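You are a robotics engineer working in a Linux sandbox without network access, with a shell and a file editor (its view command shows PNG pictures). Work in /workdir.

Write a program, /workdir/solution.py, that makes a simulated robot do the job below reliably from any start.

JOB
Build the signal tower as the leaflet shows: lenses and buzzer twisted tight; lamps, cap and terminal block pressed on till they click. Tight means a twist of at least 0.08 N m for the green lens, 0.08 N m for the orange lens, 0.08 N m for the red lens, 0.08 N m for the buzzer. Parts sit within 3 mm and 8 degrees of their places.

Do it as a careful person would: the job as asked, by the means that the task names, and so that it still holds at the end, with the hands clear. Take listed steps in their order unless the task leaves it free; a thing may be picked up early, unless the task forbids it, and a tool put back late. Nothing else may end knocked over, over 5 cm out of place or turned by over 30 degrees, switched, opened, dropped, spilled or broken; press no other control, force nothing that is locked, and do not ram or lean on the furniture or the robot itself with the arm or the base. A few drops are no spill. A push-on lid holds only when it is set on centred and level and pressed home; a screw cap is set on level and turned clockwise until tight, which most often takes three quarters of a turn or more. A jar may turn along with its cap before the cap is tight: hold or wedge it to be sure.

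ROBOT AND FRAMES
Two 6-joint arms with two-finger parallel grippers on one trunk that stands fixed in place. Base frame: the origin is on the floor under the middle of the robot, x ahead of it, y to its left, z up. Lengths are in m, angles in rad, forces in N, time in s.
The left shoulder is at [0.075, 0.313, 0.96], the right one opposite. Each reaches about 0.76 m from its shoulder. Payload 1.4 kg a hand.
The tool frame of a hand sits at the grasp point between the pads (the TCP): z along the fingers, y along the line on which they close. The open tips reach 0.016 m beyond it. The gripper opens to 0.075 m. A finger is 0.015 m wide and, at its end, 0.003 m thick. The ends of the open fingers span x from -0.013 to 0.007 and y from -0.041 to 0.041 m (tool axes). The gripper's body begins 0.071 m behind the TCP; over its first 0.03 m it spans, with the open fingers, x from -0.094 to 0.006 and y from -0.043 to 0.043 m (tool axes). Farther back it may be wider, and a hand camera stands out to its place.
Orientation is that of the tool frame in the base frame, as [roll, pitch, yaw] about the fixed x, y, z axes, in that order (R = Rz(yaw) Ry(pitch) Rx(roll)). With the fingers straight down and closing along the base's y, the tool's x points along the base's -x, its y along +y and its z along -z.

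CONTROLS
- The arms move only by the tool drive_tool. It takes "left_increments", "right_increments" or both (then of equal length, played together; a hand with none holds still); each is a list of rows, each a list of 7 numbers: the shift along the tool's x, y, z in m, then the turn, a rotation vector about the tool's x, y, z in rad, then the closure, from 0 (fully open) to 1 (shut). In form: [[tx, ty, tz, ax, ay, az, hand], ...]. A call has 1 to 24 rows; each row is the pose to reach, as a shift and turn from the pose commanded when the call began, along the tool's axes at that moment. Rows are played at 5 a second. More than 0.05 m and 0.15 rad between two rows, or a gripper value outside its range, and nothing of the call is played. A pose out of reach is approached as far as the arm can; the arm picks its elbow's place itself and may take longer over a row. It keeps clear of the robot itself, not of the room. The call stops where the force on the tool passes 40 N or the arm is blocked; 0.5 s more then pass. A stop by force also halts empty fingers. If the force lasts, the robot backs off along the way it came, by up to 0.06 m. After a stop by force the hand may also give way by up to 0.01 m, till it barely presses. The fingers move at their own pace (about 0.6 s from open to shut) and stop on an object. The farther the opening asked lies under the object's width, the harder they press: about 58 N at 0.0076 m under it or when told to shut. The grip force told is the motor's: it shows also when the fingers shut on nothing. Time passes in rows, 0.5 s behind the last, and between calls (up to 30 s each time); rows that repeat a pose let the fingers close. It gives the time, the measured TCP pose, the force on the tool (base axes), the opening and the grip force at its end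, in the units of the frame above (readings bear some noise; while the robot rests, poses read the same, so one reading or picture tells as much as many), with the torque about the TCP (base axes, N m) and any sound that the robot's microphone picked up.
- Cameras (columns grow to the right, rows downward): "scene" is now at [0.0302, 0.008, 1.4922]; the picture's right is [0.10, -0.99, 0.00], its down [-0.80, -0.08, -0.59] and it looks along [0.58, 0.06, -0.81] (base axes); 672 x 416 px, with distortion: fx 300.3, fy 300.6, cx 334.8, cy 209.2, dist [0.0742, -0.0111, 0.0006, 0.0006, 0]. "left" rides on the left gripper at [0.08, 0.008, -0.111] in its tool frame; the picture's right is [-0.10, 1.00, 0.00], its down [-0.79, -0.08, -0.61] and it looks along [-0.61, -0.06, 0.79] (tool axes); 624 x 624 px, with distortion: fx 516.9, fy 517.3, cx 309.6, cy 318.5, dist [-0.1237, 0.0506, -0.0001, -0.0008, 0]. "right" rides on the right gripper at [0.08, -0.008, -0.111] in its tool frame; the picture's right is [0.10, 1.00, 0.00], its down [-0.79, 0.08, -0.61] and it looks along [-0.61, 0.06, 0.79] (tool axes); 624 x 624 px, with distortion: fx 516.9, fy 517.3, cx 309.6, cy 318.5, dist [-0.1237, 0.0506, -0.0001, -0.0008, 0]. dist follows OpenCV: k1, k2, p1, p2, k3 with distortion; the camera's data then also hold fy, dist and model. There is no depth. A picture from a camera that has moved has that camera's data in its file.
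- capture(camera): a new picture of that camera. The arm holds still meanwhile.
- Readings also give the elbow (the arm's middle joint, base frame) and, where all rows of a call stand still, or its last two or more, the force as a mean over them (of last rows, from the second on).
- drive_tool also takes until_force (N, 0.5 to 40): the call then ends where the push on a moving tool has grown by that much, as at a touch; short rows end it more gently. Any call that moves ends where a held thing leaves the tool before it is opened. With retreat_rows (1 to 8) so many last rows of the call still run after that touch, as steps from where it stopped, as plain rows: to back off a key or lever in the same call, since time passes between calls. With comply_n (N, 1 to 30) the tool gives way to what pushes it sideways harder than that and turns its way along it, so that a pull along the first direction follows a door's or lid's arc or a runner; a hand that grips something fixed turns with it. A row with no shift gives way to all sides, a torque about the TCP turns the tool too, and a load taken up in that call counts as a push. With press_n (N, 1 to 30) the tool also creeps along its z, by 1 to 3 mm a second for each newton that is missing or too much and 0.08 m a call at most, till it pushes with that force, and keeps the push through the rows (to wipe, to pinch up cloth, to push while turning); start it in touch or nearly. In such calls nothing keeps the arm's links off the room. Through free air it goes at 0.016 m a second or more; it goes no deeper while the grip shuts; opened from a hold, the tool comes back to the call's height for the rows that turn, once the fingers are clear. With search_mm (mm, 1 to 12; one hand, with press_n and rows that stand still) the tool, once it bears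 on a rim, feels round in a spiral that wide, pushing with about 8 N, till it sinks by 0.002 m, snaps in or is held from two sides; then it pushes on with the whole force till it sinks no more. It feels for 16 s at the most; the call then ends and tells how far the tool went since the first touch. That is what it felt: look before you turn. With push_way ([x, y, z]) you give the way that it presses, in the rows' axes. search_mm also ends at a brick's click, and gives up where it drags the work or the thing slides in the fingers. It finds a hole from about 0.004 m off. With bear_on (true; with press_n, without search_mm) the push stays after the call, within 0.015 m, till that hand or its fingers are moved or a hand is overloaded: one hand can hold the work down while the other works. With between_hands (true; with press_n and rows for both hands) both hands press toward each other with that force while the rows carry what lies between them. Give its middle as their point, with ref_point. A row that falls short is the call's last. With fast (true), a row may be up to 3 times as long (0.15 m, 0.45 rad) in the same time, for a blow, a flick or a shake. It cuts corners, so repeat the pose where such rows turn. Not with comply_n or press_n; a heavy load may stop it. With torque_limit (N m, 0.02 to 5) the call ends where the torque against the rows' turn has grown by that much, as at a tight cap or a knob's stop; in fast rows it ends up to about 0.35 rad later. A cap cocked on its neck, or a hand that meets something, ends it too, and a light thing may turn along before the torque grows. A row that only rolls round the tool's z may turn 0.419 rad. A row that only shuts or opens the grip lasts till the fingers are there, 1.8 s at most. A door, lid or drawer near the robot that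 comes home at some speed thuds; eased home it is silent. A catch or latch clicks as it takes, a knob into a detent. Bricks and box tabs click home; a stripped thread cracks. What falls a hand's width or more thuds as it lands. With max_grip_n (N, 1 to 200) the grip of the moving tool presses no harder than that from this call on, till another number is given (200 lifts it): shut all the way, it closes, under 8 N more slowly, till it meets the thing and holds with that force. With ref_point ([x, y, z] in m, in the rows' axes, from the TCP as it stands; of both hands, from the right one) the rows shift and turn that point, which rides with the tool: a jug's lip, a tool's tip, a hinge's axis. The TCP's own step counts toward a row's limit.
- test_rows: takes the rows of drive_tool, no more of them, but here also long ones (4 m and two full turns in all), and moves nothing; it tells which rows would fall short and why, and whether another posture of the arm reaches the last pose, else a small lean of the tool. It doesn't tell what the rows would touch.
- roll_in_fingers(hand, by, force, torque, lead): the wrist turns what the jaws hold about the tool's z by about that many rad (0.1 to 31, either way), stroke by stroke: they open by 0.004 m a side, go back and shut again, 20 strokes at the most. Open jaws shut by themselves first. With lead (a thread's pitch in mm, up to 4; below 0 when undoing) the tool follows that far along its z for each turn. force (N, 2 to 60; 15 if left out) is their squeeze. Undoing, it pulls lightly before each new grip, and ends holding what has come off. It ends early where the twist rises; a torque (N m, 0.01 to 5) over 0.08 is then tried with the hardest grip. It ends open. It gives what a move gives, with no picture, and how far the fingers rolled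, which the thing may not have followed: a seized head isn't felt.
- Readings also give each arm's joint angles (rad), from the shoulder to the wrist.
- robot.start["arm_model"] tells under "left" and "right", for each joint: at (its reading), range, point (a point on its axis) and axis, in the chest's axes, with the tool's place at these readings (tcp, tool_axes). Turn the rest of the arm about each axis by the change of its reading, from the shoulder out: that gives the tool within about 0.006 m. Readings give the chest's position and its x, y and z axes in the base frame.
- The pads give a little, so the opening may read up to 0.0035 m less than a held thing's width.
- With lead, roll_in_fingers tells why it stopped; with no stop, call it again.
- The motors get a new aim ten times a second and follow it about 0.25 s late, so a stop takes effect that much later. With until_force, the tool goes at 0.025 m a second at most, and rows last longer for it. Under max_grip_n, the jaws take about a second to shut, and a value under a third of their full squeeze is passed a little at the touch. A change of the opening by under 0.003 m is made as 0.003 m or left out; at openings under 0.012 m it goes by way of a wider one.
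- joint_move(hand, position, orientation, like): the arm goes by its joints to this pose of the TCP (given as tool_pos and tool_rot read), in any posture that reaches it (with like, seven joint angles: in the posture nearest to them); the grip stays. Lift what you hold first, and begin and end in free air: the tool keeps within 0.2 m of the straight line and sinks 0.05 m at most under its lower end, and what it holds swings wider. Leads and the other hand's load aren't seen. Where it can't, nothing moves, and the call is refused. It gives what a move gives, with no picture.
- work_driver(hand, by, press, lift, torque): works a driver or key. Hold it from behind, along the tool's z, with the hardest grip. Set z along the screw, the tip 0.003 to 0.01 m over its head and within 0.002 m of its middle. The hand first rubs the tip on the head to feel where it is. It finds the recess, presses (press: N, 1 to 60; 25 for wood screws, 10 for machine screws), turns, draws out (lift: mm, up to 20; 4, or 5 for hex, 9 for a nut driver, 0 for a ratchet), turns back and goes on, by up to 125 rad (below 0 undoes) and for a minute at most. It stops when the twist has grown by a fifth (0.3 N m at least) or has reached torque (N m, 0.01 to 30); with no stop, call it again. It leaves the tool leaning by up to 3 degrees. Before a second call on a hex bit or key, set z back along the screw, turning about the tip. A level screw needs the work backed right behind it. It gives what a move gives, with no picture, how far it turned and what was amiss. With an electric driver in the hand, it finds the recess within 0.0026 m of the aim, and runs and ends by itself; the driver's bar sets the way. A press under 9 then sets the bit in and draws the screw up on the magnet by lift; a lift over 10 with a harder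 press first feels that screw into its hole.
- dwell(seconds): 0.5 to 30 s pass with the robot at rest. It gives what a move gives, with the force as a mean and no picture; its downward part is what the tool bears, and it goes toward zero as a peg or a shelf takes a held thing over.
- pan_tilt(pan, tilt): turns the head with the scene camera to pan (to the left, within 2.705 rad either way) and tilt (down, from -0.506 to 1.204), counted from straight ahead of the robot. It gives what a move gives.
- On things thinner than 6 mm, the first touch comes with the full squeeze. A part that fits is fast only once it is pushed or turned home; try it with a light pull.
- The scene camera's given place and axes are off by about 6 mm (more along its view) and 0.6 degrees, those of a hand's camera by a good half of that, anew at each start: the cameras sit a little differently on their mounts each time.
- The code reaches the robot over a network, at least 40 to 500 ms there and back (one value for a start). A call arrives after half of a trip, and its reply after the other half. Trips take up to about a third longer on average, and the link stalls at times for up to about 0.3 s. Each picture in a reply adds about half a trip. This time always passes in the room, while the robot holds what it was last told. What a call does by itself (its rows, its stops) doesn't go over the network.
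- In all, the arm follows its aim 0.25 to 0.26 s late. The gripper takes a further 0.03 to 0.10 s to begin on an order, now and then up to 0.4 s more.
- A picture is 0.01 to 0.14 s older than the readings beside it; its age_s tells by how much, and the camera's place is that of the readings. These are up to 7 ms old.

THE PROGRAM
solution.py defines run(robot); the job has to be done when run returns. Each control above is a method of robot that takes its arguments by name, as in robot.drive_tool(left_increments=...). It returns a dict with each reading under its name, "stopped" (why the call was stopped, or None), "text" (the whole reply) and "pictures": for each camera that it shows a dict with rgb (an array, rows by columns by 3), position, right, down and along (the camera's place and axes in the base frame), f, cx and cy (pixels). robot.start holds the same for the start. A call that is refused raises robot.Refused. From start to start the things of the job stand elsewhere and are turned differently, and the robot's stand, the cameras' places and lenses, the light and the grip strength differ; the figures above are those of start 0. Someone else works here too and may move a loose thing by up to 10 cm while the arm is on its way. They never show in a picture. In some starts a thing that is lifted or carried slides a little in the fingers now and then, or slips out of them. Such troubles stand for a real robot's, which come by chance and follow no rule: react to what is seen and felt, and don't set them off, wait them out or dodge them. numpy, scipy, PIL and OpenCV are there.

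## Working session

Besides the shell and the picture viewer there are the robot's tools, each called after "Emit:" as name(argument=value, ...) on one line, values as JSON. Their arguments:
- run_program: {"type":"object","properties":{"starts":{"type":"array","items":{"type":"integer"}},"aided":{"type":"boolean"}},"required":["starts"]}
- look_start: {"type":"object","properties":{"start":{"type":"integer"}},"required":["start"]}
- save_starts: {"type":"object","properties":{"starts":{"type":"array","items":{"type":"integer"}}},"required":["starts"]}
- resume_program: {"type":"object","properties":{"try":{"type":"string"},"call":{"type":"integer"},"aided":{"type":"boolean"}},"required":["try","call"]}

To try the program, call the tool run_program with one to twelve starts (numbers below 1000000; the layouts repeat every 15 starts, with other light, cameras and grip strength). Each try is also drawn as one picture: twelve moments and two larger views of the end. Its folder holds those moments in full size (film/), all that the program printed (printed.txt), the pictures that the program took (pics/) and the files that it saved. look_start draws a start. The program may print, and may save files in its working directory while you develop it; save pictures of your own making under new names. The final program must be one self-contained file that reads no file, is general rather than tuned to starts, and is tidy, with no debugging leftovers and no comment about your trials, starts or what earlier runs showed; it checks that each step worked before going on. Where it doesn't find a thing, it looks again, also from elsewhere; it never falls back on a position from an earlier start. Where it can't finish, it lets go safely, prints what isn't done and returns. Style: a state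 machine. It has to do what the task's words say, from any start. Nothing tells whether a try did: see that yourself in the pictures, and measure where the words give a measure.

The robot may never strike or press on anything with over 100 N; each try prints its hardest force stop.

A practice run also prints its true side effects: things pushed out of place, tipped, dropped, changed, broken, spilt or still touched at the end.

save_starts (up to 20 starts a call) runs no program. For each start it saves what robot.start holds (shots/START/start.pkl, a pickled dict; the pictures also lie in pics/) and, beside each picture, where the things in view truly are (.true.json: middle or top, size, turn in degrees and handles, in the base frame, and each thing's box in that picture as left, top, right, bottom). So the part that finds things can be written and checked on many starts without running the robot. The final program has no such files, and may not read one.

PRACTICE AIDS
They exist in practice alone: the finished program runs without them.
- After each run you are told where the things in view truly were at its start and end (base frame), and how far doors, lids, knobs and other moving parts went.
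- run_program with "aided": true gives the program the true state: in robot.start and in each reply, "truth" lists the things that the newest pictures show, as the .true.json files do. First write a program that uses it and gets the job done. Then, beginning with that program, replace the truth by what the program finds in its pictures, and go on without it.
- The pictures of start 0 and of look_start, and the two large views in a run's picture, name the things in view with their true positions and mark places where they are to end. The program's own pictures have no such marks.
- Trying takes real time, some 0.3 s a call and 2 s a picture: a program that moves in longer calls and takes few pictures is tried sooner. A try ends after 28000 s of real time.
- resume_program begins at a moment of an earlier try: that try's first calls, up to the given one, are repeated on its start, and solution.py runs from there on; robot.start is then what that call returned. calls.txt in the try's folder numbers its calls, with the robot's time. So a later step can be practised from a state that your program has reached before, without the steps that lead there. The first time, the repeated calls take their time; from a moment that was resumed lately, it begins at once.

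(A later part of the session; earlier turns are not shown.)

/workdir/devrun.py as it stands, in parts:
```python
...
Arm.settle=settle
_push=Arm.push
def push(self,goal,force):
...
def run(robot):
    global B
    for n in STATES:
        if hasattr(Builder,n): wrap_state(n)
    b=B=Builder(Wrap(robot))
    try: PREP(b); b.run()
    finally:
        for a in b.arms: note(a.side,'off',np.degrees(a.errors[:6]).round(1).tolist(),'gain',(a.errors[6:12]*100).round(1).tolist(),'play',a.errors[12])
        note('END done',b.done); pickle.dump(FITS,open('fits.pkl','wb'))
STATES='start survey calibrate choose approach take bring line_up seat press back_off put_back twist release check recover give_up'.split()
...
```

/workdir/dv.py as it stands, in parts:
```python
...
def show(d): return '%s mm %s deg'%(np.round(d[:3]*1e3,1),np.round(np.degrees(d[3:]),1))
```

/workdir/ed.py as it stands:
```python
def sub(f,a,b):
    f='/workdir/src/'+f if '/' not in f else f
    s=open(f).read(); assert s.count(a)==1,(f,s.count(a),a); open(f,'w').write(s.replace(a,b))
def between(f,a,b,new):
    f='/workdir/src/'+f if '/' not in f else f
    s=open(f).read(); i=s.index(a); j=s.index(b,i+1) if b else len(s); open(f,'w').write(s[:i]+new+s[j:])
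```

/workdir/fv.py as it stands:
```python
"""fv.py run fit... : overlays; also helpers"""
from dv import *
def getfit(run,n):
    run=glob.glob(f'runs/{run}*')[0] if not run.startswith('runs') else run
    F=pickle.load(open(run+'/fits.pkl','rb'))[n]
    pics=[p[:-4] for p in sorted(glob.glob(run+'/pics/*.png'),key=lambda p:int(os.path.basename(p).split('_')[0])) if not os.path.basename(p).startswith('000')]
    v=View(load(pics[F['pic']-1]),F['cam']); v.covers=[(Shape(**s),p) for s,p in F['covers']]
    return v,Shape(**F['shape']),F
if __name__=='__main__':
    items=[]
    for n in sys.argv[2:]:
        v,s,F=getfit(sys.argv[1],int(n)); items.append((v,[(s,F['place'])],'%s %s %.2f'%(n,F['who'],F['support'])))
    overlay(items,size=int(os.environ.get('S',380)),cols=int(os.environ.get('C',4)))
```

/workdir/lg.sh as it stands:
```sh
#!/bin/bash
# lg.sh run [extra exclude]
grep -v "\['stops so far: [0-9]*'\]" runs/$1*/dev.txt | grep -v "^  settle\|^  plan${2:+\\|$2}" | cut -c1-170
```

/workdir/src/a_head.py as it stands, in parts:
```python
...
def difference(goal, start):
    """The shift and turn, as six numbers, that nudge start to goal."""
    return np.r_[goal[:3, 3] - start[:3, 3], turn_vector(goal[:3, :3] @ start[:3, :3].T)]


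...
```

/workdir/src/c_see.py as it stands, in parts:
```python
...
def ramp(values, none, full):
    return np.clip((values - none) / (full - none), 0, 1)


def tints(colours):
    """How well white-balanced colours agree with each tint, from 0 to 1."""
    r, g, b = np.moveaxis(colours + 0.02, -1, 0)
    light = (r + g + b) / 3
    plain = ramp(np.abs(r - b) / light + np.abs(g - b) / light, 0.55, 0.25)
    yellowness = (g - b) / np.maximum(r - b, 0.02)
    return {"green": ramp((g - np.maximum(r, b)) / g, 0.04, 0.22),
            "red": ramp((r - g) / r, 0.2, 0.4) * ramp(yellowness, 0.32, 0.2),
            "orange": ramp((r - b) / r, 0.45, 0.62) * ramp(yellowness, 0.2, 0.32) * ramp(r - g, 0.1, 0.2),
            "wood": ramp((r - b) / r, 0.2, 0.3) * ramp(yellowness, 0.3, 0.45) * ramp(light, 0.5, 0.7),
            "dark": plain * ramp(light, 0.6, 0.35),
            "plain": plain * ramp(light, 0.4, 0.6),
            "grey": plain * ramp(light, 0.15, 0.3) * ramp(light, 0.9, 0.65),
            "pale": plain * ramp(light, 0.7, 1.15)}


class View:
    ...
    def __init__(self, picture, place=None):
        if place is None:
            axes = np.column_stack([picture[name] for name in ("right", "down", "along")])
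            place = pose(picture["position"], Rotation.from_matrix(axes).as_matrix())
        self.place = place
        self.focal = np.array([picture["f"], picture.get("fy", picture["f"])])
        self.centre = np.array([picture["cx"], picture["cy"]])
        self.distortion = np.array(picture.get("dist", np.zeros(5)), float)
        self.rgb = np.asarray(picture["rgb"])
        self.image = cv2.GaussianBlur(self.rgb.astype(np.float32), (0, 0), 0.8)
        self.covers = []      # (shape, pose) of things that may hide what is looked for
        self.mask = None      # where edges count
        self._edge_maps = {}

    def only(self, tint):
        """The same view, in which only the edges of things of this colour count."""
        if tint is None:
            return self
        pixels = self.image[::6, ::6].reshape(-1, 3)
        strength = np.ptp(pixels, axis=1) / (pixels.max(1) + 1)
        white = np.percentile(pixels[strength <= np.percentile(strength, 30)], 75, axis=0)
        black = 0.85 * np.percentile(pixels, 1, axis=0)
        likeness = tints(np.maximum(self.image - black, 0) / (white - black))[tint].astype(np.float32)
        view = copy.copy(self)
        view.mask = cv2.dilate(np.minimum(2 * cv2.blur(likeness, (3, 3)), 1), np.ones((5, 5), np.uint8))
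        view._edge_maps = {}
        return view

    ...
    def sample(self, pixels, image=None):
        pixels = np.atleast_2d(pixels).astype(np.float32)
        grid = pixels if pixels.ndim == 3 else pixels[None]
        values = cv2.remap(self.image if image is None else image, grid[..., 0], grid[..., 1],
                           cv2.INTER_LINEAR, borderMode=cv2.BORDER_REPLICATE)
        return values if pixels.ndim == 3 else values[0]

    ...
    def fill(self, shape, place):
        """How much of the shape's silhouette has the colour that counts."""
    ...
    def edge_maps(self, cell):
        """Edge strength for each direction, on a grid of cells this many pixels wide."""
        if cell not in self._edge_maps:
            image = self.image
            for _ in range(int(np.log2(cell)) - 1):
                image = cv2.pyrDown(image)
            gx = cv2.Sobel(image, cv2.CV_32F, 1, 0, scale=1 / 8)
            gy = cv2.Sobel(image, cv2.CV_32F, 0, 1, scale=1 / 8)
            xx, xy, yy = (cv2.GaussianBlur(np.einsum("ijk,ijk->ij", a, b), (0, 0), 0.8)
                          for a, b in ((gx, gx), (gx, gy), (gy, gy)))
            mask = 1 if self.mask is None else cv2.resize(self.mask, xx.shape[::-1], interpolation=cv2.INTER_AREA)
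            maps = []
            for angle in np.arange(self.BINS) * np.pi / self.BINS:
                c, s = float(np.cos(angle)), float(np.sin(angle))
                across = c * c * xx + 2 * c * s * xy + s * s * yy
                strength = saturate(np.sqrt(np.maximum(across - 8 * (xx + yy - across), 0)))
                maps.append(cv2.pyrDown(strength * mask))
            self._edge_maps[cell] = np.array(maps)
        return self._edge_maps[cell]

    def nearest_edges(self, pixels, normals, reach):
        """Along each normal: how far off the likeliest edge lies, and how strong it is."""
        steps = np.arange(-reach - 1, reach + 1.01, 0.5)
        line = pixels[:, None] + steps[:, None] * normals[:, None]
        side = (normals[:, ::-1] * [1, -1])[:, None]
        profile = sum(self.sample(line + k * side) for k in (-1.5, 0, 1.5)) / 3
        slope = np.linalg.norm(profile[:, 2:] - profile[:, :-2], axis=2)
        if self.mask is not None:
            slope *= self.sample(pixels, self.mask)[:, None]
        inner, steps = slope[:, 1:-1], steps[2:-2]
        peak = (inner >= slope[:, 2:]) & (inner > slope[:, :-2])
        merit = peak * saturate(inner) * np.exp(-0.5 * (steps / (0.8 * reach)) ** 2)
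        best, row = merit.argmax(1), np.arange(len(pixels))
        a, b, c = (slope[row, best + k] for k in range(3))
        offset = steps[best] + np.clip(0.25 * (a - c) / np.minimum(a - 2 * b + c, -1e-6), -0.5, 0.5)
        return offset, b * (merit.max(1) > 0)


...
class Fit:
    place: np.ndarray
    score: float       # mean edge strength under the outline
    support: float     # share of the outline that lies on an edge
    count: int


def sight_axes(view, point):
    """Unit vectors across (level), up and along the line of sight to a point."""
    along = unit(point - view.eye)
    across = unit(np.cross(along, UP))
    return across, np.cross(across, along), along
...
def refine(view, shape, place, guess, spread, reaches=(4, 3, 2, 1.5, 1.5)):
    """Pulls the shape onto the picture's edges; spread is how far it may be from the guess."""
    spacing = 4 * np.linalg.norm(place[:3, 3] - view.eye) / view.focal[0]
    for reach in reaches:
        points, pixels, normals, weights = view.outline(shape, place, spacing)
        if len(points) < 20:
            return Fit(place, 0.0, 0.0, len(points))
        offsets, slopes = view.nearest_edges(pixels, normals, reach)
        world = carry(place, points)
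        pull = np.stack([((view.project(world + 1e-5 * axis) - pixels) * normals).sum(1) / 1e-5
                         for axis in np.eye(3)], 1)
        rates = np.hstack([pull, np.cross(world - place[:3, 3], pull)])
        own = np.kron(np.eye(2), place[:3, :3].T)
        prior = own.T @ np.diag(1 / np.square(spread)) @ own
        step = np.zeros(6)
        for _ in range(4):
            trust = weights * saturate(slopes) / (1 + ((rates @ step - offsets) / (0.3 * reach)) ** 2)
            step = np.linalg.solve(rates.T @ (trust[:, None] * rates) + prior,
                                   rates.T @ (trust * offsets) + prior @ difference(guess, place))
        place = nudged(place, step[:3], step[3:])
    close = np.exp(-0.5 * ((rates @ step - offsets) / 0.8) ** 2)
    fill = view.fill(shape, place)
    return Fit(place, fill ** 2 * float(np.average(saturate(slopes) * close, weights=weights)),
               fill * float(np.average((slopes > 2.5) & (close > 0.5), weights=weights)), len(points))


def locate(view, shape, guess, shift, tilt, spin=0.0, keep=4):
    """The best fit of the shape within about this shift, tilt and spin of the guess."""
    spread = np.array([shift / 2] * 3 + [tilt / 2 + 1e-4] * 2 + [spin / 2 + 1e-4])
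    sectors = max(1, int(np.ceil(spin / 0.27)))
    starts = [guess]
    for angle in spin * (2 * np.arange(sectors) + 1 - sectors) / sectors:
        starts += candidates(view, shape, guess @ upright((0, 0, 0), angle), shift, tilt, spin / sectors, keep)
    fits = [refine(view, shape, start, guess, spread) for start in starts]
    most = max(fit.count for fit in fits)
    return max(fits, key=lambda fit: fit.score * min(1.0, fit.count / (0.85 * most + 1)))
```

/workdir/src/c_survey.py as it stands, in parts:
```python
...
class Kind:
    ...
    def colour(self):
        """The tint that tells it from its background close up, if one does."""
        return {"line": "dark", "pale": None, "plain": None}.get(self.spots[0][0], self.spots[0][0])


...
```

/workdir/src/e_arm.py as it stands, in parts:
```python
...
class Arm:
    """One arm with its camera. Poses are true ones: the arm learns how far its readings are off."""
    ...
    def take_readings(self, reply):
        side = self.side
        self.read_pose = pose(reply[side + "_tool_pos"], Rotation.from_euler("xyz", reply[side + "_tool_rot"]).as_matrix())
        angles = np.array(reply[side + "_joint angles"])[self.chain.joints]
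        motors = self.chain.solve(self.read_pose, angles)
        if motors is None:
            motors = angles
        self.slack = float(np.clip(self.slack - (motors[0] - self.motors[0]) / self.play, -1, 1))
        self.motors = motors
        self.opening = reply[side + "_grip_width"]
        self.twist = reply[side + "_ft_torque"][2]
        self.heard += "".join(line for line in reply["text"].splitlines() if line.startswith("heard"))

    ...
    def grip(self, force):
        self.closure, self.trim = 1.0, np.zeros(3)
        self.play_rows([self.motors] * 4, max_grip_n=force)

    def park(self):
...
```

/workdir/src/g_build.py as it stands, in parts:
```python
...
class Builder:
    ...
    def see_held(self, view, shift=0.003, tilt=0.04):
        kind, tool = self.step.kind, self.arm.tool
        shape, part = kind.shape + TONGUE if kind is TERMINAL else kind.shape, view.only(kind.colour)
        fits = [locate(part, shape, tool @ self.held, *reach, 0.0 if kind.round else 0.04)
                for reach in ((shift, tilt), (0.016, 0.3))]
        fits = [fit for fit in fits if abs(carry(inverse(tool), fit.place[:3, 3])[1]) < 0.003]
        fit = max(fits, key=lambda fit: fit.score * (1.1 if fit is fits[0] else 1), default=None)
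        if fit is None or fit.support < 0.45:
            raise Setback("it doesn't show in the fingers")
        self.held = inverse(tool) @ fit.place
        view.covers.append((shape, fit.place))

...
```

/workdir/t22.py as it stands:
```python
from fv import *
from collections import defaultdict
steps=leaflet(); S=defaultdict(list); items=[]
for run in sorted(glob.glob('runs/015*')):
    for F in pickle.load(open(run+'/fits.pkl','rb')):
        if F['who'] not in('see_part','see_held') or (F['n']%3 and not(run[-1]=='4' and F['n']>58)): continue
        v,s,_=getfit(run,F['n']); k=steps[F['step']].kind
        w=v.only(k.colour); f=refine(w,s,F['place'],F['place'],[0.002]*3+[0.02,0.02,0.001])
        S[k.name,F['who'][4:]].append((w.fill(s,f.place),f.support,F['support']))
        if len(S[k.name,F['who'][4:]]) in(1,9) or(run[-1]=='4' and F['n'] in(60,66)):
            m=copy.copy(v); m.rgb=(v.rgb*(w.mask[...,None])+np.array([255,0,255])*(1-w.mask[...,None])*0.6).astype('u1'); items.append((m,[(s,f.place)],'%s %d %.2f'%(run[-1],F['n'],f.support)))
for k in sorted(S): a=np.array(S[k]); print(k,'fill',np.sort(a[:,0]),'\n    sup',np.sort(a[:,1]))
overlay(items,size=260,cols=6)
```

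View /workdir/tmp/a.png

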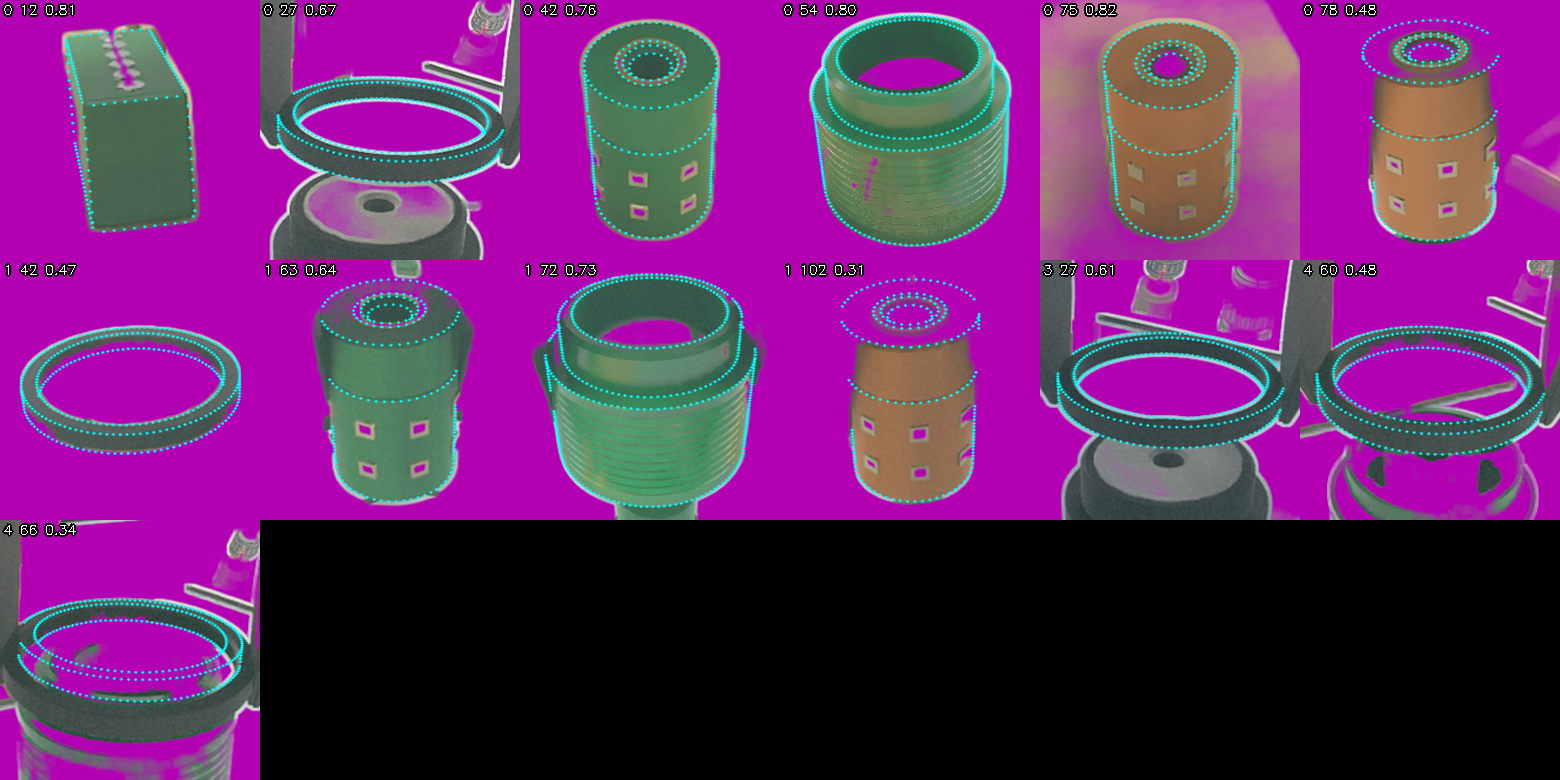

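```bash
cd /workdir && python3 - <<'E'
from ed import *
sub('c_see.py','''            "plain":''','''            "black": ramp(light, 0.42, 0.3) * ramp(np.ptp(colours, axis=-1), 0.12, 0.07),
            "plain":''')
between('c_see.py','        likeness = tints(np.max','        view._edge_maps','''        shares = tints(np.maximum(self.image - black, 0) / (white - black))
        likeness = np.maximum(np.minimum(2 * shares[tint], 1), 0.5 * shares["black"])      # shadow hides colour
        view = copy.copy(self)
        view.mask = cv2.dilate(likeness.astype(np.float32), np.ones((5, 5), np.uint8))
''')
sub('c_see.py','''        if self.mask is not None:
            slope *= self.sample(pixels, self.mask)[:, None]
''','')
sub('c_see.py','cv2.pyrDown(strength * mask)','cv2.pyrDown(strength * (0.3 + 0.7 * mask))')
sub('c_see.py','               fill * float(np.average((slopes','               ramp(fill, 0.5, 0.75) * float(np.average((slopes')
sub('c_see.py','# where edges count','# where the colour is that of the thing looked for')
sub('c_see.py','in which only the edges of things of this colour count','for finding a thing of this colour')
sub('c_survey.py','{"line": "dark"','{"line": "black"')
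E
sed -i 's/^overlay.*//' t22.py; python3 t22.py; cat > t20.py <<'E'
from fv import *
for run,ns,c in (('015_start4',(60,),'black'),('014_start0',(13,15,24),'green')):
  for n in ns:
    v,s,F=getfit(run,n); w=v.only(c)
    for a in((0.003,0.04),(0.016,0.3)):
        f=locate(w,s,F['guess'],*a,0.04*(c=='green')); print(n,show(difference(f.place,F['guess'])),'%.2f %.2f %.2f'%(f.support,f.score,w.fill(s,f.place)))
E
python3 t20.py;  ./lg.sh 015_start1 | grep -B14 -A1 "XX take 1\|XX approach 3" | cut -c1-130;  ./lg.sh 015_start3 | grep -B7 -A8 "XX take 3" | cut -c1-130
```

```text
('green lamp', 'held') fill [0.94 0.95] 
    sup [0.73 0.74]
('green lamp', 'part') fill [0.97 0.97 0.97 0.98] 
    sup [0.8  0.81 0.82 0.84]
('green lens', 'held') fill [0.97 0.97 0.97 0.99 0.99] 
    sup [0.8  0.82 0.82 0.83 0.84]
('green lens', 'part') fill [0.   0.93 0.96 0.97] 
    sup [0.   0.81 0.85 0.9 ]
('joint ring', 'held') fill [0.6  0.7  0.87 0.87 0.91 0.95 1.   1.   1.   1.   1.   1.   1.   1.   1.   1.   1.   1.   1.   1.   1.   1.  ] 
    sup [0.22 0.51 0.58 0.58 0.59 0.6  0.6  0.6  0.61 0.62 0.62 0.63 0.64 0.64 0.65 0.65 0.67 0.68 0.69 0.7  0.7  0.74]
('joint ring', 'part') fill [1. 1. 1. 1. 1.] 
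    sup [0.6  0.62 0.63 0.63 0.64]
('orange lamp', 'held') fill [0.82 0.82 0.82 0.82 0.82 0.82 0.84 0.84 0.84 0.85 0.85 0.85 0.85 0.86 0.86 0.86 0.87] 
    sup [0.68 0.69 0.7  0.71 0.71 0.72 0.73 0.73 0.74 0.74 0.74 0.77 0.77 0.78 0.79 0.8  0.82]
('orange lamp', 'part') fill [0.98] 
    sup [0.86]
('terminal block', 'part') fill [0.99 0.99 1.   1.  ] 
    sup [0.8  0.92 0.93 0.99]
60 [-0.3  0.4  0.8] mm [0.3 0.3 0. ] deg 0.58 0.45 1.00
60 [-0.3  0.4  0.8] mm [0.  0.2 0. ] deg 0.57 0.44 1.00
13 [ 0.1 -0.5 -2.4] mm [-1.3  1.2  0.3] deg 0.37 0.17 0.78
13 [  1.6  -1.7 -10.4] mm [-1.7  0.7 -0.9] deg 0.84 0.53 0.94
15 [-0.3 -0.9 -0.9] mm [-0.4  0.2 -0.5] deg 0.37 0.19 0.74
15 [  0.9  -1.5 -10.4] mm [-1.1  1.1 -0.9] deg 0.81 0.53 0.95
24 [ 0.8  1.3 -0.3] mm [ 0.8  1.  -0.3] deg 0.10 0.15 0.54
24 [ 1.5  1.  -0.6] mm [-4.4  3.2 -0.1] deg 0.19 0.18 0.57
## press 0 terminal block call 90 foot [527.5 86.3]
  !! 91 drive_tool ['heard: snap', 'stopped in row 13 (right hand): the arm was blocked; the commanded pose is now the measure'] t
    push 29 True [1.5 -0.6 0.0|-0.4 0.1 -0.3] F [-0.2, -1.4, 2.4] Tz -0.03 w 0.0332 28.6
    press [1.5 -0.6 0.0|-0.4 0.1 -0.3] F [-0.2, -1.4, 2.4] Tz -0.03 w 0.0332 28.6
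## release 0 terminal block call 91 foot [527.5 86.3]
## check 0 terminal block call 94 foot [527.5 86.3]
  fit 37 check [-4.1 -1.1 2.4|0.1 0.8 0.6] sup 0.99 sc 0.72 n 118 0.2s
## choose 1 joint ring call 95 foot [527.5 86.3]
## approach 1 joint ring call 95 foot [527.5 86.3]
  fit 38 see_part [1.4 -4.8 4.2|1.1 -2.7 0.0] sup 0.75 sc 0.57 n 319 0.3s
  fit 39 approach [-0.5 -0.0 -0.1|2.4 1.3 -60.6] sup 0.86 sc 0.65 n 164 0.7s
  fit 40 see_part [0.3 0.1 -0.2|0.5 -1.9 -0.0] sup 0.75 sc 0.54 n 362 0.2s
## take 1 joint ring call 100 foot [527.5 86.3]
  fit 41 see_part [-0.5 0.4 -0.7|0.3 -0.9 -0.0] sup 0.69 sc 0.47 n 392 0.2s
  XX take 1 joint ring Setback("the fingers didn't shut on it")
## recover 1 joint ring call 108 foot [527.5 86.3]
--
  fit 67 see_tower [-0.1 -0.6 -0.5|-0.3 -0.6 0.0] sup 0.77 sc 0.53 n 629 0.4s
    line_up [0.5 0.4 12.8|0.5 0.2 0.1] F [1.8, -0.3, -0.9] Tz -0.02 w 0.0248 29
## seat 2 green lamp call 168 foot [534.3 93.8]
    seat [0.1 -0.8 5.5|0.5 0.0 0.1] F [-7.0, 2.4, 1.2] Tz -0.03 w 0.0248 29.4
## press 2 green lamp call 170 foot [534.3 93.8]
  !! 171 drive_tool ['heard: snap'] tool [534.2 93.3 822.9] w 0.0248
    push 19 True [1.0 -1.2 -1.0|0.4 -0.3 0.1] F [0.5, -0.4, -2.6] Tz 0 w 0.0248 28.6
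    press [1.0 -1.2 -1.0|0.4 -0.3 0.1] F [0.5, -0.4, -2.6] Tz 0 w 0.0248 28.6
## release 2 green lamp call 171 foot [534.3 93.8]
## check 2 green lamp call 174 foot [534.3 93.8]
  fit 68 check [1.5 -1.1 -0.6|0.7 0.8 0.0] sup 0.82 sc 0.59 n 300 0.4s
## choose 3 green lens call 175 foot [534.3 93.8]
## approach 3 green lens call 175 foot [534.3 93.8]
  fit 69 see_part [-1.4 23.1 8.3|1.3 0.4 -0.0] sup 0.12 sc 0.08 n 352 0.5s
  XX approach 3 green lens Setback("it isn't where it was")
## recover 3 green lens call 177 foot [534.3 93.8]
## check 2 green lamp call 118 foot [562.2 14.4]
  fit 43 check [1.5 -0.7 0.2|0.5 1.3 -0.0] sup 0.85 sc 0.63 n 282 0.3s
## choose 3 green lens call 119 foot [562.2 14.4]
## approach 3 green lens call 119 foot [562.2 14.4]
  fit 44 see_part [-1.9 -2.9 -2.1|0.4 0.7 0.0] sup 0.94 sc 0.69 n 385 0.3s
## take 3 green lens call 121 foot [562.2 14.4]
  fit 45 see_part [-0.0 -0.3 -0.8|0.4 0.7 -0.0] sup 0.83 sc 0.58 n 504 0.2s
  XX take 3 green lens Setback("the fingers didn't shut on it")
## recover 3 green lens call 129 foot [562.2 14.4]
## survey 3 green lens call 132 foot [562.2 14.4]
  scene pic 32
## choose 3 green lens call 134 foot [566.2 14.4]
## approach 3 green lens call 134 foot [566.2 14.4]
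  fit 46 see_part [-0.9 -1.9 -0.5|0.3 0.3 -0.0] sup 0.96 sc 0.67 n 397 0.4s
## take 3 green lens call 137 foot [566.2 14.4]
  fit 47 see_part [-0.3 -0.9 -0.6|0.4 0.5 -0.0] sup 0.82 sc 0.58 n 492 0.3s
```

```bash
cd /workdir && ./lg.sh 015_start1 | sed -n '/## bring 0/,/## release 0/p' | cut -c1-120; sed -n '126,131p' runs/015_start3/calls.txt | cut -c1-250;  grep -A3 "## take 3" runs/015_start3/dev.txt; grep "plan" runs/015_start3/dev.txt | tail -8
```

```text
## bring 0 terminal block call 42 foot [527.2 84.3]
  fit 13 see_held [0.0 -0.2 -1.4|0.0 -1.8 0.7] sup 0.84 sc 0.56 n 175 0.2s
  fit 14 see_held [0.2 -0.1 -1.5|0.1 -2.4 0.7] sup 0.88 sc 0.58 n 173 0.3s
  fit 15 see_tower [-2.0 0.0 -4.1|-0.5 0.4 0.0] sup 0.96 sc 0.74 n 329 0.3s
## line_up 0 terminal block call 46 foot [527.8 85.7]
  fit 16 see_held [-0.9 -0.3 0.4|-0.2 0.6 0.3] sup 0.68 sc 0.50 n 178 0.2s
  fit 17 see_held [-0.5 -0.2 0.6|-1.3 3.9 0.0] sup 0.93 sc 0.56 n 176 0.3s
  fit 18 see_tower [0.7 2.3 -4.8|0.3 0.3 -0.0] sup 0.95 sc 0.80 n 201 0.2s
  fit 19 see_held [0.7 0.3 -0.4|0.4 -1.1 0.3] sup 0.82 sc 0.52 n 174 0.2s
  fit 20 see_held [3.9 1.2 -0.4|-2.4 8.2 0.2] sup 0.71 sc 0.54 n 165 0.4s
  fit 21 see_tower [0.4 1.4 -1.4|0.6 -0.2 -0.0] sup 0.94 sc 0.78 n 200 0.2s
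    line_up [0.4 -0.2 11.7|-0.0 -0.5 0.2] F [0.2, -0.7, -0.8] Tz 0.02 w 0.0332 28.9
## seat 0 terminal block call 57 foot [527.8 87.3]
    seat [-4.6 -3.0 6.7|-1.1 1.4 0.0] F [1.6, 1.6, 1.1] Tz -0.01 w 0.0332 28.3
## press 0 terminal block call 59 foot [527.8 87.3]
    push 19 False [0.3 0.5 7.2|-0.2 0.1 -0.0] F [0.6, 0.2, 0.4] Tz -0.03 w 0.0332 28.3
    press [0.3 0.5 7.2|-0.2 0.1 -0.0] F [0.6, 0.2, 0.4] Tz -0.03 w 0.0332 28.3
## back_off 0 terminal block call 60 foot [527.8 87.3]
  fit 22 see_held [0.0 0.0 0.3|0.2 1.1 0.1] sup 0.81 sc 0.50 n 172 0.2s
  fit 23 see_held [0.0 0.0 0.3|0.1 1.3 0.1] sup 0.81 sc 0.50 n 165 0.4s
  fit 24 see_tower [0.3 -0.3 -1.4|0.7 -0.0 0.0] sup 0.95 sc 0.78 n 190 0.3s
    back_off [-1.2 -0.3 11.8|-0.2 1.3 0.1] F [7.9, 7.4, -1.0] Tz -0.09 w 0.0332 28.2
## line_up 0 terminal block call 63 foot [527.8 86.6]
  fit 25 see_held [0.0 -0.0 -0.0|0.1 -0.3 0.2] sup 0.79 sc 0.52 n 170 0.2s
  fit 26 see_held [8.9 2.6 -0.9|-5.5 18.2 0.3] sup 0.60 sc 0.53 n 146 0.3s
  fit 27 see_tower [-0.0 0.6 -0.7|0.6 -0.3 -0.0] sup 0.96 sc 0.80 n 193 0.2s
    line_up [0.0 -0.1 11.8|-0.0 0.2 0.2] F [0.2, -0.5, -0.3] Tz 0.01 w 0.0332 28
## seat 0 terminal block call 69 foot [527.5 86.7]
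    seat [-1.9 -1.1 7.0|-0.7 0.8 -0.1] F [-5.5, -5.1, 2.9] Tz 0.01 w 0.0332 28.6
## press 0 terminal block call 73 foot [527.5 86.7]
    push 24 False [0.5 0.2 6.4|-0.3 0.0 -0.0] F [1.3, 0.9, 0.8] Tz 0.01 w 0.0332 28.4
    press [0.5 0.2 6.4|-0.3 0.0 -0.0] F [1.3, 0.9, 0.8] Tz 0.01 w 0.0332 28.4
## back_off 0 terminal block call 74 foot [527.5 86.7]
  fit 28 see_held [0.5 0.1 0.7|-0.8 3.7 0.1] sup 0.86 sc 0.51 n 170 0.2s
  fit 29 see_held [0.6 0.2 0.6|-1.2 4.6 0.1] sup 0.87 sc 0.54 n 163 0.2s
  fit 30 see_tower [0.4 0.4 -0.7|0.6 -0.1 0.0] sup 0.95 sc 0.78 n 188 0.3s
    back_off [-1.5 -1.7 11.3|-1.4 4.1 0.1] F [1.4, 2.2, -0.7] Tz -0.02 w 0.0332 27.7
## line_up 0 terminal block call 77 foot [527.6 86.6]
  fit 31 see_held [-0.1 -0.0 0.0|-0.1 -0.1 0.0] sup 0.91 sc 0.53 n 170 0.2s
  fit 32 see_held [-0.3 -0.1 0.0|-0.2 -0.1 -0.0] sup 0.91 sc 0.53 n 172 0.2s
  fit 33 see_tower [0.7 0.7 0.9|0.6 -0.4 0.0] sup 0.95 sc 0.77 n 189 0.2s
  fit 34 see_held [-0.1 -0.0 0.0|0.0 -0.1 -0.1] sup 0.87 sc 0.53 n 172 0.2s
  fit 35 see_held [-0.2 -0.1 0.0|0.0 -0.1 -0.1] sup 0.87 sc 0.53 n 172 0.3s
  fit 36 see_tower [0.4 -0.0 0.5|0.5 -0.3 -0.0] sup 0.94 sc 0.78 n 197 0.2s
    line_up [-0.2 0.4 11.8|-0.3 0.1 -0.1] F [1.2, 1.1, -1.2] Tz -0.02 w 0.0332 28.3
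## seat 0 terminal block call 86 foot [527.5 86.3]
    seat [0.5 -0.6 1.2|-0.2 0.2 -0.3] F [-3.3, -3.0, 1.1] Tz 0.01 w 0.0332 27.7
## press 0 terminal block call 90 foot [527.5 86.3]
  !! 91 drive_tool ['heard: snap', 'stopped in row 13 (right hand): the arm was blocked; the commanded pose is now the m
    push 29 True [1.5 -0.6 0.0|-0.4 0.1 -0.3] F [-0.2, -1.4, 2.4] Tz -0.03 w 0.0332 28.6
    press [1.5 -0.6 0.0|-0.4 0.1 -0.3] F [-0.2, -1.4, 2.4] Tz -0.03 w 0.0332 28.6
## release 0 terminal block call 91 foot [527.5 86.3]
126 241.3 s drive_tool
127 242.6 s drive_tool
128 243.7 s drive_tool
129 245.1 s drive_tool
130 246.8 s drive_tool
131 249.0 s drive_tool
## take 3 green lens call 121 foot [562.2 14.4]
  fit 45 see_part [-0.0 -0.3 -0.8|0.4 0.7 -0.0] sup 0.83 sc 0.58 n 504 0.2s
  settle 4 [0.6 -0.3 -0.3|-0.2 -0.3 0.1] trim [-0.1 -2.0 -1.7]
  XX take 3 green lens Setback("the fingers didn't shut on it")
--
## take 3 green lens call 137 foot [566.2 14.4]
  fit 47 see_part [-0.3 -0.9 -0.6|0.4 0.5 -0.0] sup 0.82 sc 0.58 n 492 0.3s
  settle 3 [-0.1 0.1 -0.2|-0.1 -0.2 -0.1] trim [-0.9 -1.2 -3.6]
    take [81.5 189.9 -6.9|0.2 0.4 20.2] F [-3.3, 0.0, -0.3] Tz 0.04 w 0.0549 14.7
  plan left 0.6 -0.157 -0.517 part [650.1 206.5 803.0] 0
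  plan left 0.6 -0.157 -0.517 part [648.7 203.9 801.9] 0.00225
  plan left 0.6 -0.157 -0.514 part [650.1 206.5 803.0] 0
  plan left 0.6 -0.157 -0.514 part [649.4 204.8 802.7] 0.00113
  plan right 0.6 0.166 0.558 part [371.9 -247.7 772.0] 0
  plan right 0.6 0.419 0.558 part [374.3 -244.1 772.1] -1.15
  plan left 0.55 -0.256 -0.516 part [480.0 190.0 797.0] 0
  plan left 0.55 -0.256 -0.516 part [486.2 191.0 796.9] 0.00168
```

```bash
cd /workdir && S=380 C=4 python3 fv.py 015_start1 12 14 16 17 19 26 35 36
```

```text
(no output)
```

View /workdir/tmp/a.png

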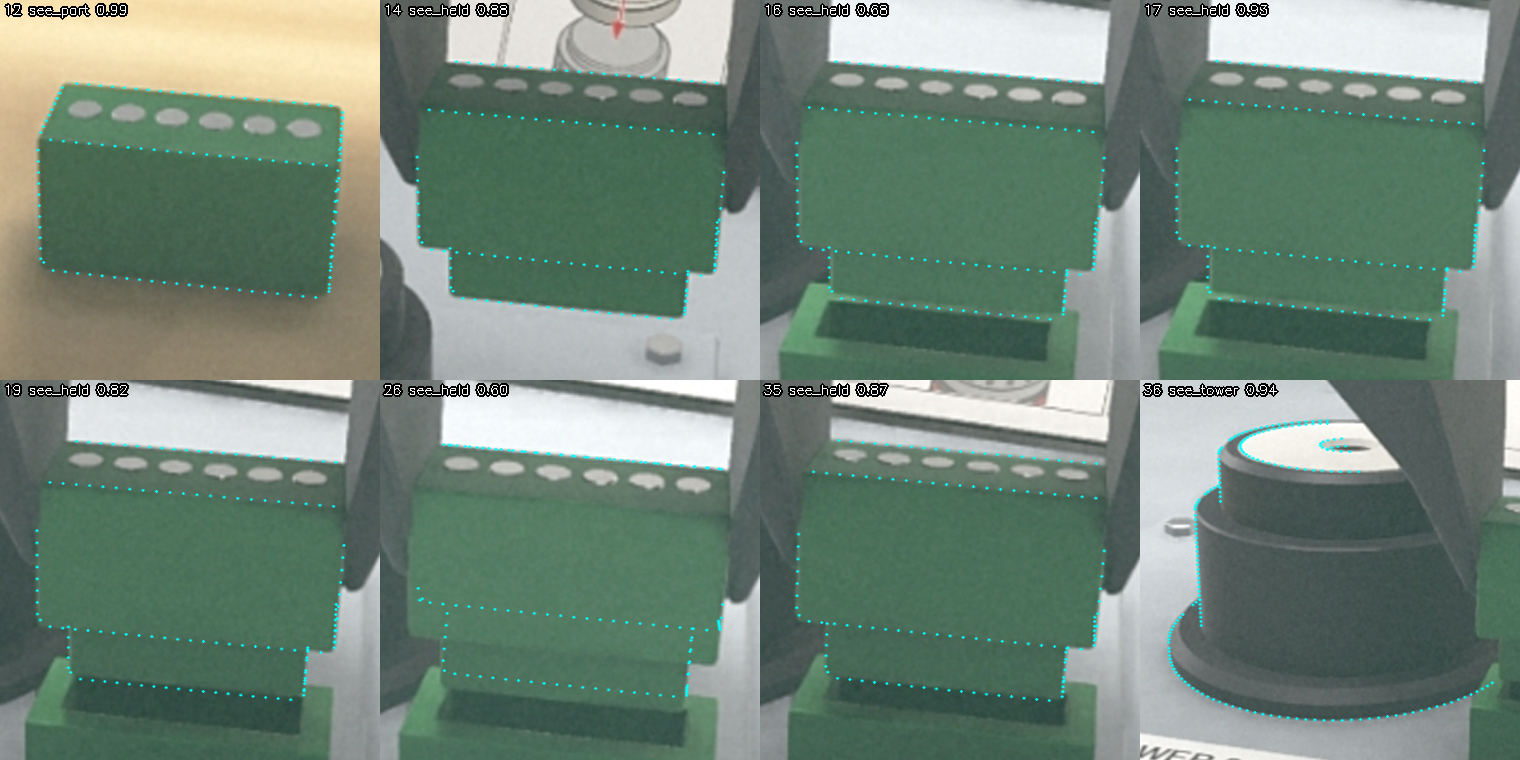

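```bash
cd /workdir && python3 - <<'E'
from ed import *
G='g_build.py'
sub('c_see.py','key=lambda fit: fit.score * min(1.0, fit.count / (0.85 * most + 1)))','key=lambda fit: fit.merit * min(1.0, fit.count / (0.85 * most + 1)))')
sub('c_see.py','''    count: int

''','''    count: int

    @property
    def merit(self):
        return self.score * (0.5 + self.support)

''')
sub(G,'fit.score * (1.1 if fit is fits[0] else 1)','fit.merit * (1.15 if fit is fits[0] else 1)')
sub('e_arm.py','''        self.play_rows([self.motors] * 4, max_grip_n=force)
''','''        for _ in range(4):
            before = self.opening
            self.play_rows([self.motors] * 4, max_grip_n=force)
            if self.squeeze > 0.6 * force or abs(self.opening - before) < 0.0005:
                break
''')
sub('e_arm.py','''        self.twist = reply''','''        self.squeeze = reply[side + "_grip_force"]
        self.twist = reply''')
sub('/workdir/devrun.py','_push=Arm.push','''JL=[]
_rows=Arm.play_rows
def play_rows(self,commands,**k):
    a0=self.aim.copy(); m0=self.motors.copy()
    try: _rows(self,commands,**k)
    finally:
        st=[f.name for f in traceback.extract_stack()]
        JL.append(dict(side=self.side,call=CNT['call'],a0=a0,m0=m0,cmd=np.array(commands),m1=self.motors.copy(),st=st[-8:-1],F=B.robot.last[self.side+'_wrist_force'],w=self.opening,g=self.squeeze,step=B.done,held=B.held is not None))
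Arm.play_rows=play_rows
_push=Arm.push''')
sub('/workdir/devrun.py',"pickle.dump(FITS,open('fits.pkl','wb'))","pickle.dump(FITS,open('fits.pkl','wb')); pickle.dump((JL,{a.side:vars(a.chain) for a in b.arms}),open('joints.pkl','wb'))")
E
python3 mk.py devrun.py
```

```text
(no output)
```

Emit:
run_program(starts=[1,2,5,7])

```text
start 1: the program ran to its end; ended at 199 s after 77 calls; force stops 0; side effects: none; picture: runs/016_start1/film.png
truly, at the start (base frame, m): tower foot middle [0.527, 0.091, 0.765], turned -75.0 degrees; joint ring middle [0.362, -0.21, 0.769], turned -63.0 degrees; joint ring middle [0.441, -0.367, 0.769], turned -63.0 degrees; joint ring middle [0.433, -0.174, 0.769], turned -63.0 degrees; joint ring middle [0.512, -0.331, 0.769], turned -63.0 degrees; green lamp middle [0.384, 0.463, 0.774], turned -91.0 degrees; green lens middle [0.546, 0.285, 0.781], turned -91.0 degrees; orange lamp middle [0.381, 0.287, 0.774], turned -91.0 degrees; orange lens middle [0.462, 0.374, 0.781], turned -91.0 degrees; red lamp middle [0.382, 0.375, 0.774], turned -91.0 degrees; red lens middle [0.549, 0.46, 0.781], turned -91.0 degrees; buzzer middle [0.509, -0.136, 0.776], turned -63.0 degrees; tower cap middle [0.588, -0.293, 0.767], turned -63.0 degrees; terminal block middle [0.401, -0.288, 0.765], turned -63.0 degrees; tower parts board middle [0.462, 0.374, 0.75], turned -91.0 degrees; tower fittings board middle [0.473, -0.252, 0.753], turned -63.0 degrees
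truly, at the end (base frame, m): tower foot middle [0.527, 0.091, 0.765], turned -75.0 degrees; joint ring middle [0.362, -0.21, 0.769], turned -63.0 degrees; joint ring middle [0.441, -0.367, 0.769], turned -63.0 degrees; joint ring middle [0.433, -0.174, 0.769], turned -63.0 degrees; joint ring middle [0.512, -0.331, 0.769], turned -63.0 degrees; green lamp middle [0.384, 0.463, 0.774], turned -91.0 degrees; green lens middle [0.546, 0.285, 0.781], turned -91.0 degrees; orange lamp middle [0.381, 0.287, 0.774], turned -91.0 degrees; orange lens middle [0.462, 0.374, 0.781], turned -91.0 degrees; red lamp middle [0.382, 0.375, 0.774], turned -91.0 degrees; red lens middle [0.549, 0.46, 0.781], turned -91.0 degrees; buzzer middle [0.509, -0.136, 0.776], turned -63.0 degrees; tower cap middle [0.588, -0.293, 0.767], turned -63.0 degrees; terminal block middle [0.401, -0.288, 0.765], turned -63.0 degrees; tower parts board middle [0.462, 0.374, 0.75], turned -91.0 degrees; tower fittings board middle [0.473, -0.252, 0.753], turned -63.0 degrees
terminal block: it isn't where it was
terminal block: it isn't where it was
terminal block: it isn't where it was
terminal block: it isn't where it was
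terminal block: it isn't where it was
terminal block: it isn't where it was
terminal block: it isn't where it was
terminal block: it isn't where it was
Not done: terminal block, joint ring, green lamp, green lens, joint ring, orange lamp, orange lens, joint ring, red lamp, red lens, joint ring, buzzer, cap

start 2: the program ran to its end; ended at 1240 s after 622 calls; force stops 0; side effects: none; picture: runs/016_start2/film.png
truly, at the start (base frame, m): tower foot middle [0.506, 0.043, 0.765], turned -104.0 degrees; joint ring middle [0.382, -0.191, 0.769], turned -74.0 degrees; joint ring middle [0.429, -0.36, 0.769], turned -74.0 degrees; joint ring middle [0.46, -0.169, 0.769], turned -74.0 degrees; joint ring middle [0.506, -0.339, 0.769], turned -74.0 degrees; green lamp middle [0.382, 0.385, 0.774], turned -91.0 degrees; green lens middle [0.545, 0.206, 0.781], turned -91.0 degrees; orange lamp middle [0.38, 0.209, 0.774], turned -91.0 degrees; orange lens middle [0.461, 0.295, 0.781], turned -91.0 degrees; red lamp middle [0.381, 0.297, 0.774], turned -91.0 degrees; red lens middle [0.547, 0.382, 0.781], turned -91.0 degrees; buzzer middle [0.541, -0.146, 0.776], turned -74.0 degrees; tower cap middle [0.588, -0.316, 0.767], turned -74.0 degrees; terminal block middle [0.406, -0.275, 0.765], turned -74.0 degrees; tower fittings board middle [0.483, -0.254, 0.753], turned -74.0 degrees; tower parts board middle [0.461, 0.295, 0.75], turned -91.0 degrees
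truly, at the end (base frame, m): tower foot middle [0.506, 0.043, 0.765], turned -105.0 degrees; joint ring middle [0.505, 0.043, 0.82], turned -53.0 degrees; joint ring middle [0.505, 0.044, 0.894], turned -52.0 degrees; joint ring middle [0.506, 0.043, 0.782], turned -54.0 degrees; joint ring middle [0.505, 0.043, 0.857], turned -52.0 degrees; green lens middle [0.506, 0.043, 0.807], turned 69.0 degrees; orange lens middle [0.506, 0.043, 0.844], turned 59.0 degrees; red lamp middle [0.505, 0.043, 0.879], turned -121.0 degrees; red lens middle [0.506, 0.043, 0.881], turned 34.0 degrees; buzzer middle [0.506, 0.043, 0.913], turned 124.0 degrees; tower cap middle [0.506, 0.043, 0.93], turned -35.0 degrees; terminal block middle [0.459, 0.002, 0.768], turned -106.0 degrees; tower fittings board middle [0.483, -0.254, 0.753], turned -74.0 degrees; tower parts board middle [0.461, 0.295, 0.75], turned -91.0 degrees
joint ring: it isn't where it was
joint ring: it isn't where it was
joint ring: it isn't where it was
The tower is built.

start 5: the program ran to its end; ended at 1009 s after 509 calls; force stops 0; side effects: none; picture: runs/016_start5/film.png
truly, at the start (base frame, m): tower foot middle [0.502, 0.197, 0.765], turned 89.0 degrees; joint ring middle [0.355, 0.052, 0.769], turned -99.0 degrees; joint ring middle [0.327, -0.122, 0.769], turned -99.0 degrees; joint ring middle [0.434, 0.039, 0.769], turned -99.0 degrees; joint ring middle [0.406, -0.134, 0.769], turned -99.0 degrees; green lamp middle [0.418, 0.546, 0.774], turned -89.0 degrees; green lens middle [0.585, 0.371, 0.781], turned -89.0 degrees; orange lamp middle [0.42, 0.37, 0.774], turned -89.0 degrees; orange lens middle [0.499, 0.458, 0.781], turned -89.0 degrees; red lamp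 middle [0.419, 0.458, 0.774], turned -89.0 degrees; red lens middle [0.583, 0.547, 0.781], turned -89.0 degrees; buzzer middle [0.518, 0.026, 0.776], turned -99.0 degrees; tower cap middle [0.49, -0.148, 0.767], turned -99.0 degrees; terminal block middle [0.341, -0.035, 0.765], turned -99.0 degrees; tower parts board middle [0.499, 0.458, 0.75], turned -89.0 degrees; tower fittings board middle [0.42, -0.048, 0.753], turned -99.0 degrees
truly, at the end (base frame, m): tower foot middle [0.576, 0.194, 0.765], turned 91.0 degrees; joint ring middle [0.576, 0.193, 0.894], turned -46.0 degrees; joint ring middle [0.576, 0.193, 0.857], turned -44.0 degrees; green lens middle [0.576, 0.194, 0.807], turned 71.0 degrees; orange lens middle [0.576, 0.194, 0.844], turned 59.0 degrees; red lens middle [0.576, 0.194, 0.881], turned 53.0 degrees; buzzer middle [0.576, 0.194, 0.913], turned 100.0 degrees; tower cap middle [0.576, 0.194, 0.93], turned -65.0 degrees; terminal block middle [0.609, 0.246, 0.768], turned -89.0 degrees; tower parts board middle [0.499, 0.458, 0.75], turned -89.0 degrees; tower fittings board middle [0.42, -0.048, 0.753], turned -99.0 degrees
terminal block: the tower isn't where it was
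The tower is built.

start 7: the program ran to its end; ended at 1328 s after 559 calls; force stops 1, the hardest at 40 N; side effects: none; picture: runs/016_start7/film.png
truly, at the start (base frame, m): tower foot middle [0.522, 0.024, 0.765], turned -128.0 degrees; joint ring middle [0.451, -0.171, 0.769], turned -94.0 degrees; joint ring middle [0.439, -0.347, 0.769], turned -94.0 degrees; joint ring middle [0.531, -0.177, 0.769], turned -94.0 degrees; joint ring middle [0.518, -0.352, 0.769], turned -94.0 degrees; green lamp middle [0.426, 0.4, 0.774], turned -71.0 degrees; green lens middle [0.639, 0.287, 0.781], turned -71.0 degrees; orange lamp middle [0.483, 0.233, 0.774], turned -71.0 degrees; orange lens middle [0.53, 0.343, 0.781], turned -71.0 degrees; red lamp middle [0.455, 0.317, 0.774], turned -71.0 degrees; red lens middle [0.582, 0.453, 0.781], turned -71.0 degrees; buzzer middle [0.616, -0.183, 0.776], turned -94.0 degrees; tower cap middle [0.604, -0.358, 0.767], turned -94.0 degrees; terminal block middle [0.445, -0.259, 0.765], turned -94.0 degrees; tower fittings board middle [0.525, -0.265, 0.753], turned -94.0 degrees; tower parts board middle [0.53, 0.343, 0.75], turned -71.0 degrees
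truly, at the end (base frame, m): tower foot middle [0.522, 0.024, 0.765], turned -128.0 degrees; joint ring middle [0.521, 0.024, 0.82], turned -56.0 degrees; joint ring middle [0.522, 0.024, 0.894], turned -53.0 degrees; joint ring middle [0.522, 0.024, 0.782], turned -56.0 degrees; joint ring middle [0.521, 0.024, 0.857], turned -54.0 degrees; green lens middle [0.522, 0.024, 0.807], turned 79.0 degrees; orange lens middle [0.522, 0.024, 0.844], turned 73.0 degrees; red lamp middle [0.522, 0.024, 0.879], turned -105.0 degrees; red lens middle [0.522, 0.024, 0.881], turned 62.0 degrees; buzzer middle [0.522, 0.024, 0.913], turned 109.0 degrees; tower cap middle [0.522, 0.024, 0.93], turned -53.0 degrees; terminal block middle [0.463, 0.004, 0.768], turned -128.0 degrees; tower fittings board middle [0.525, -0.265, 0.753], turned -94.0 degrees; tower parts board middle [0.53, 0.343, 0.75], turned -71.0 degrees
The tower is built.
```

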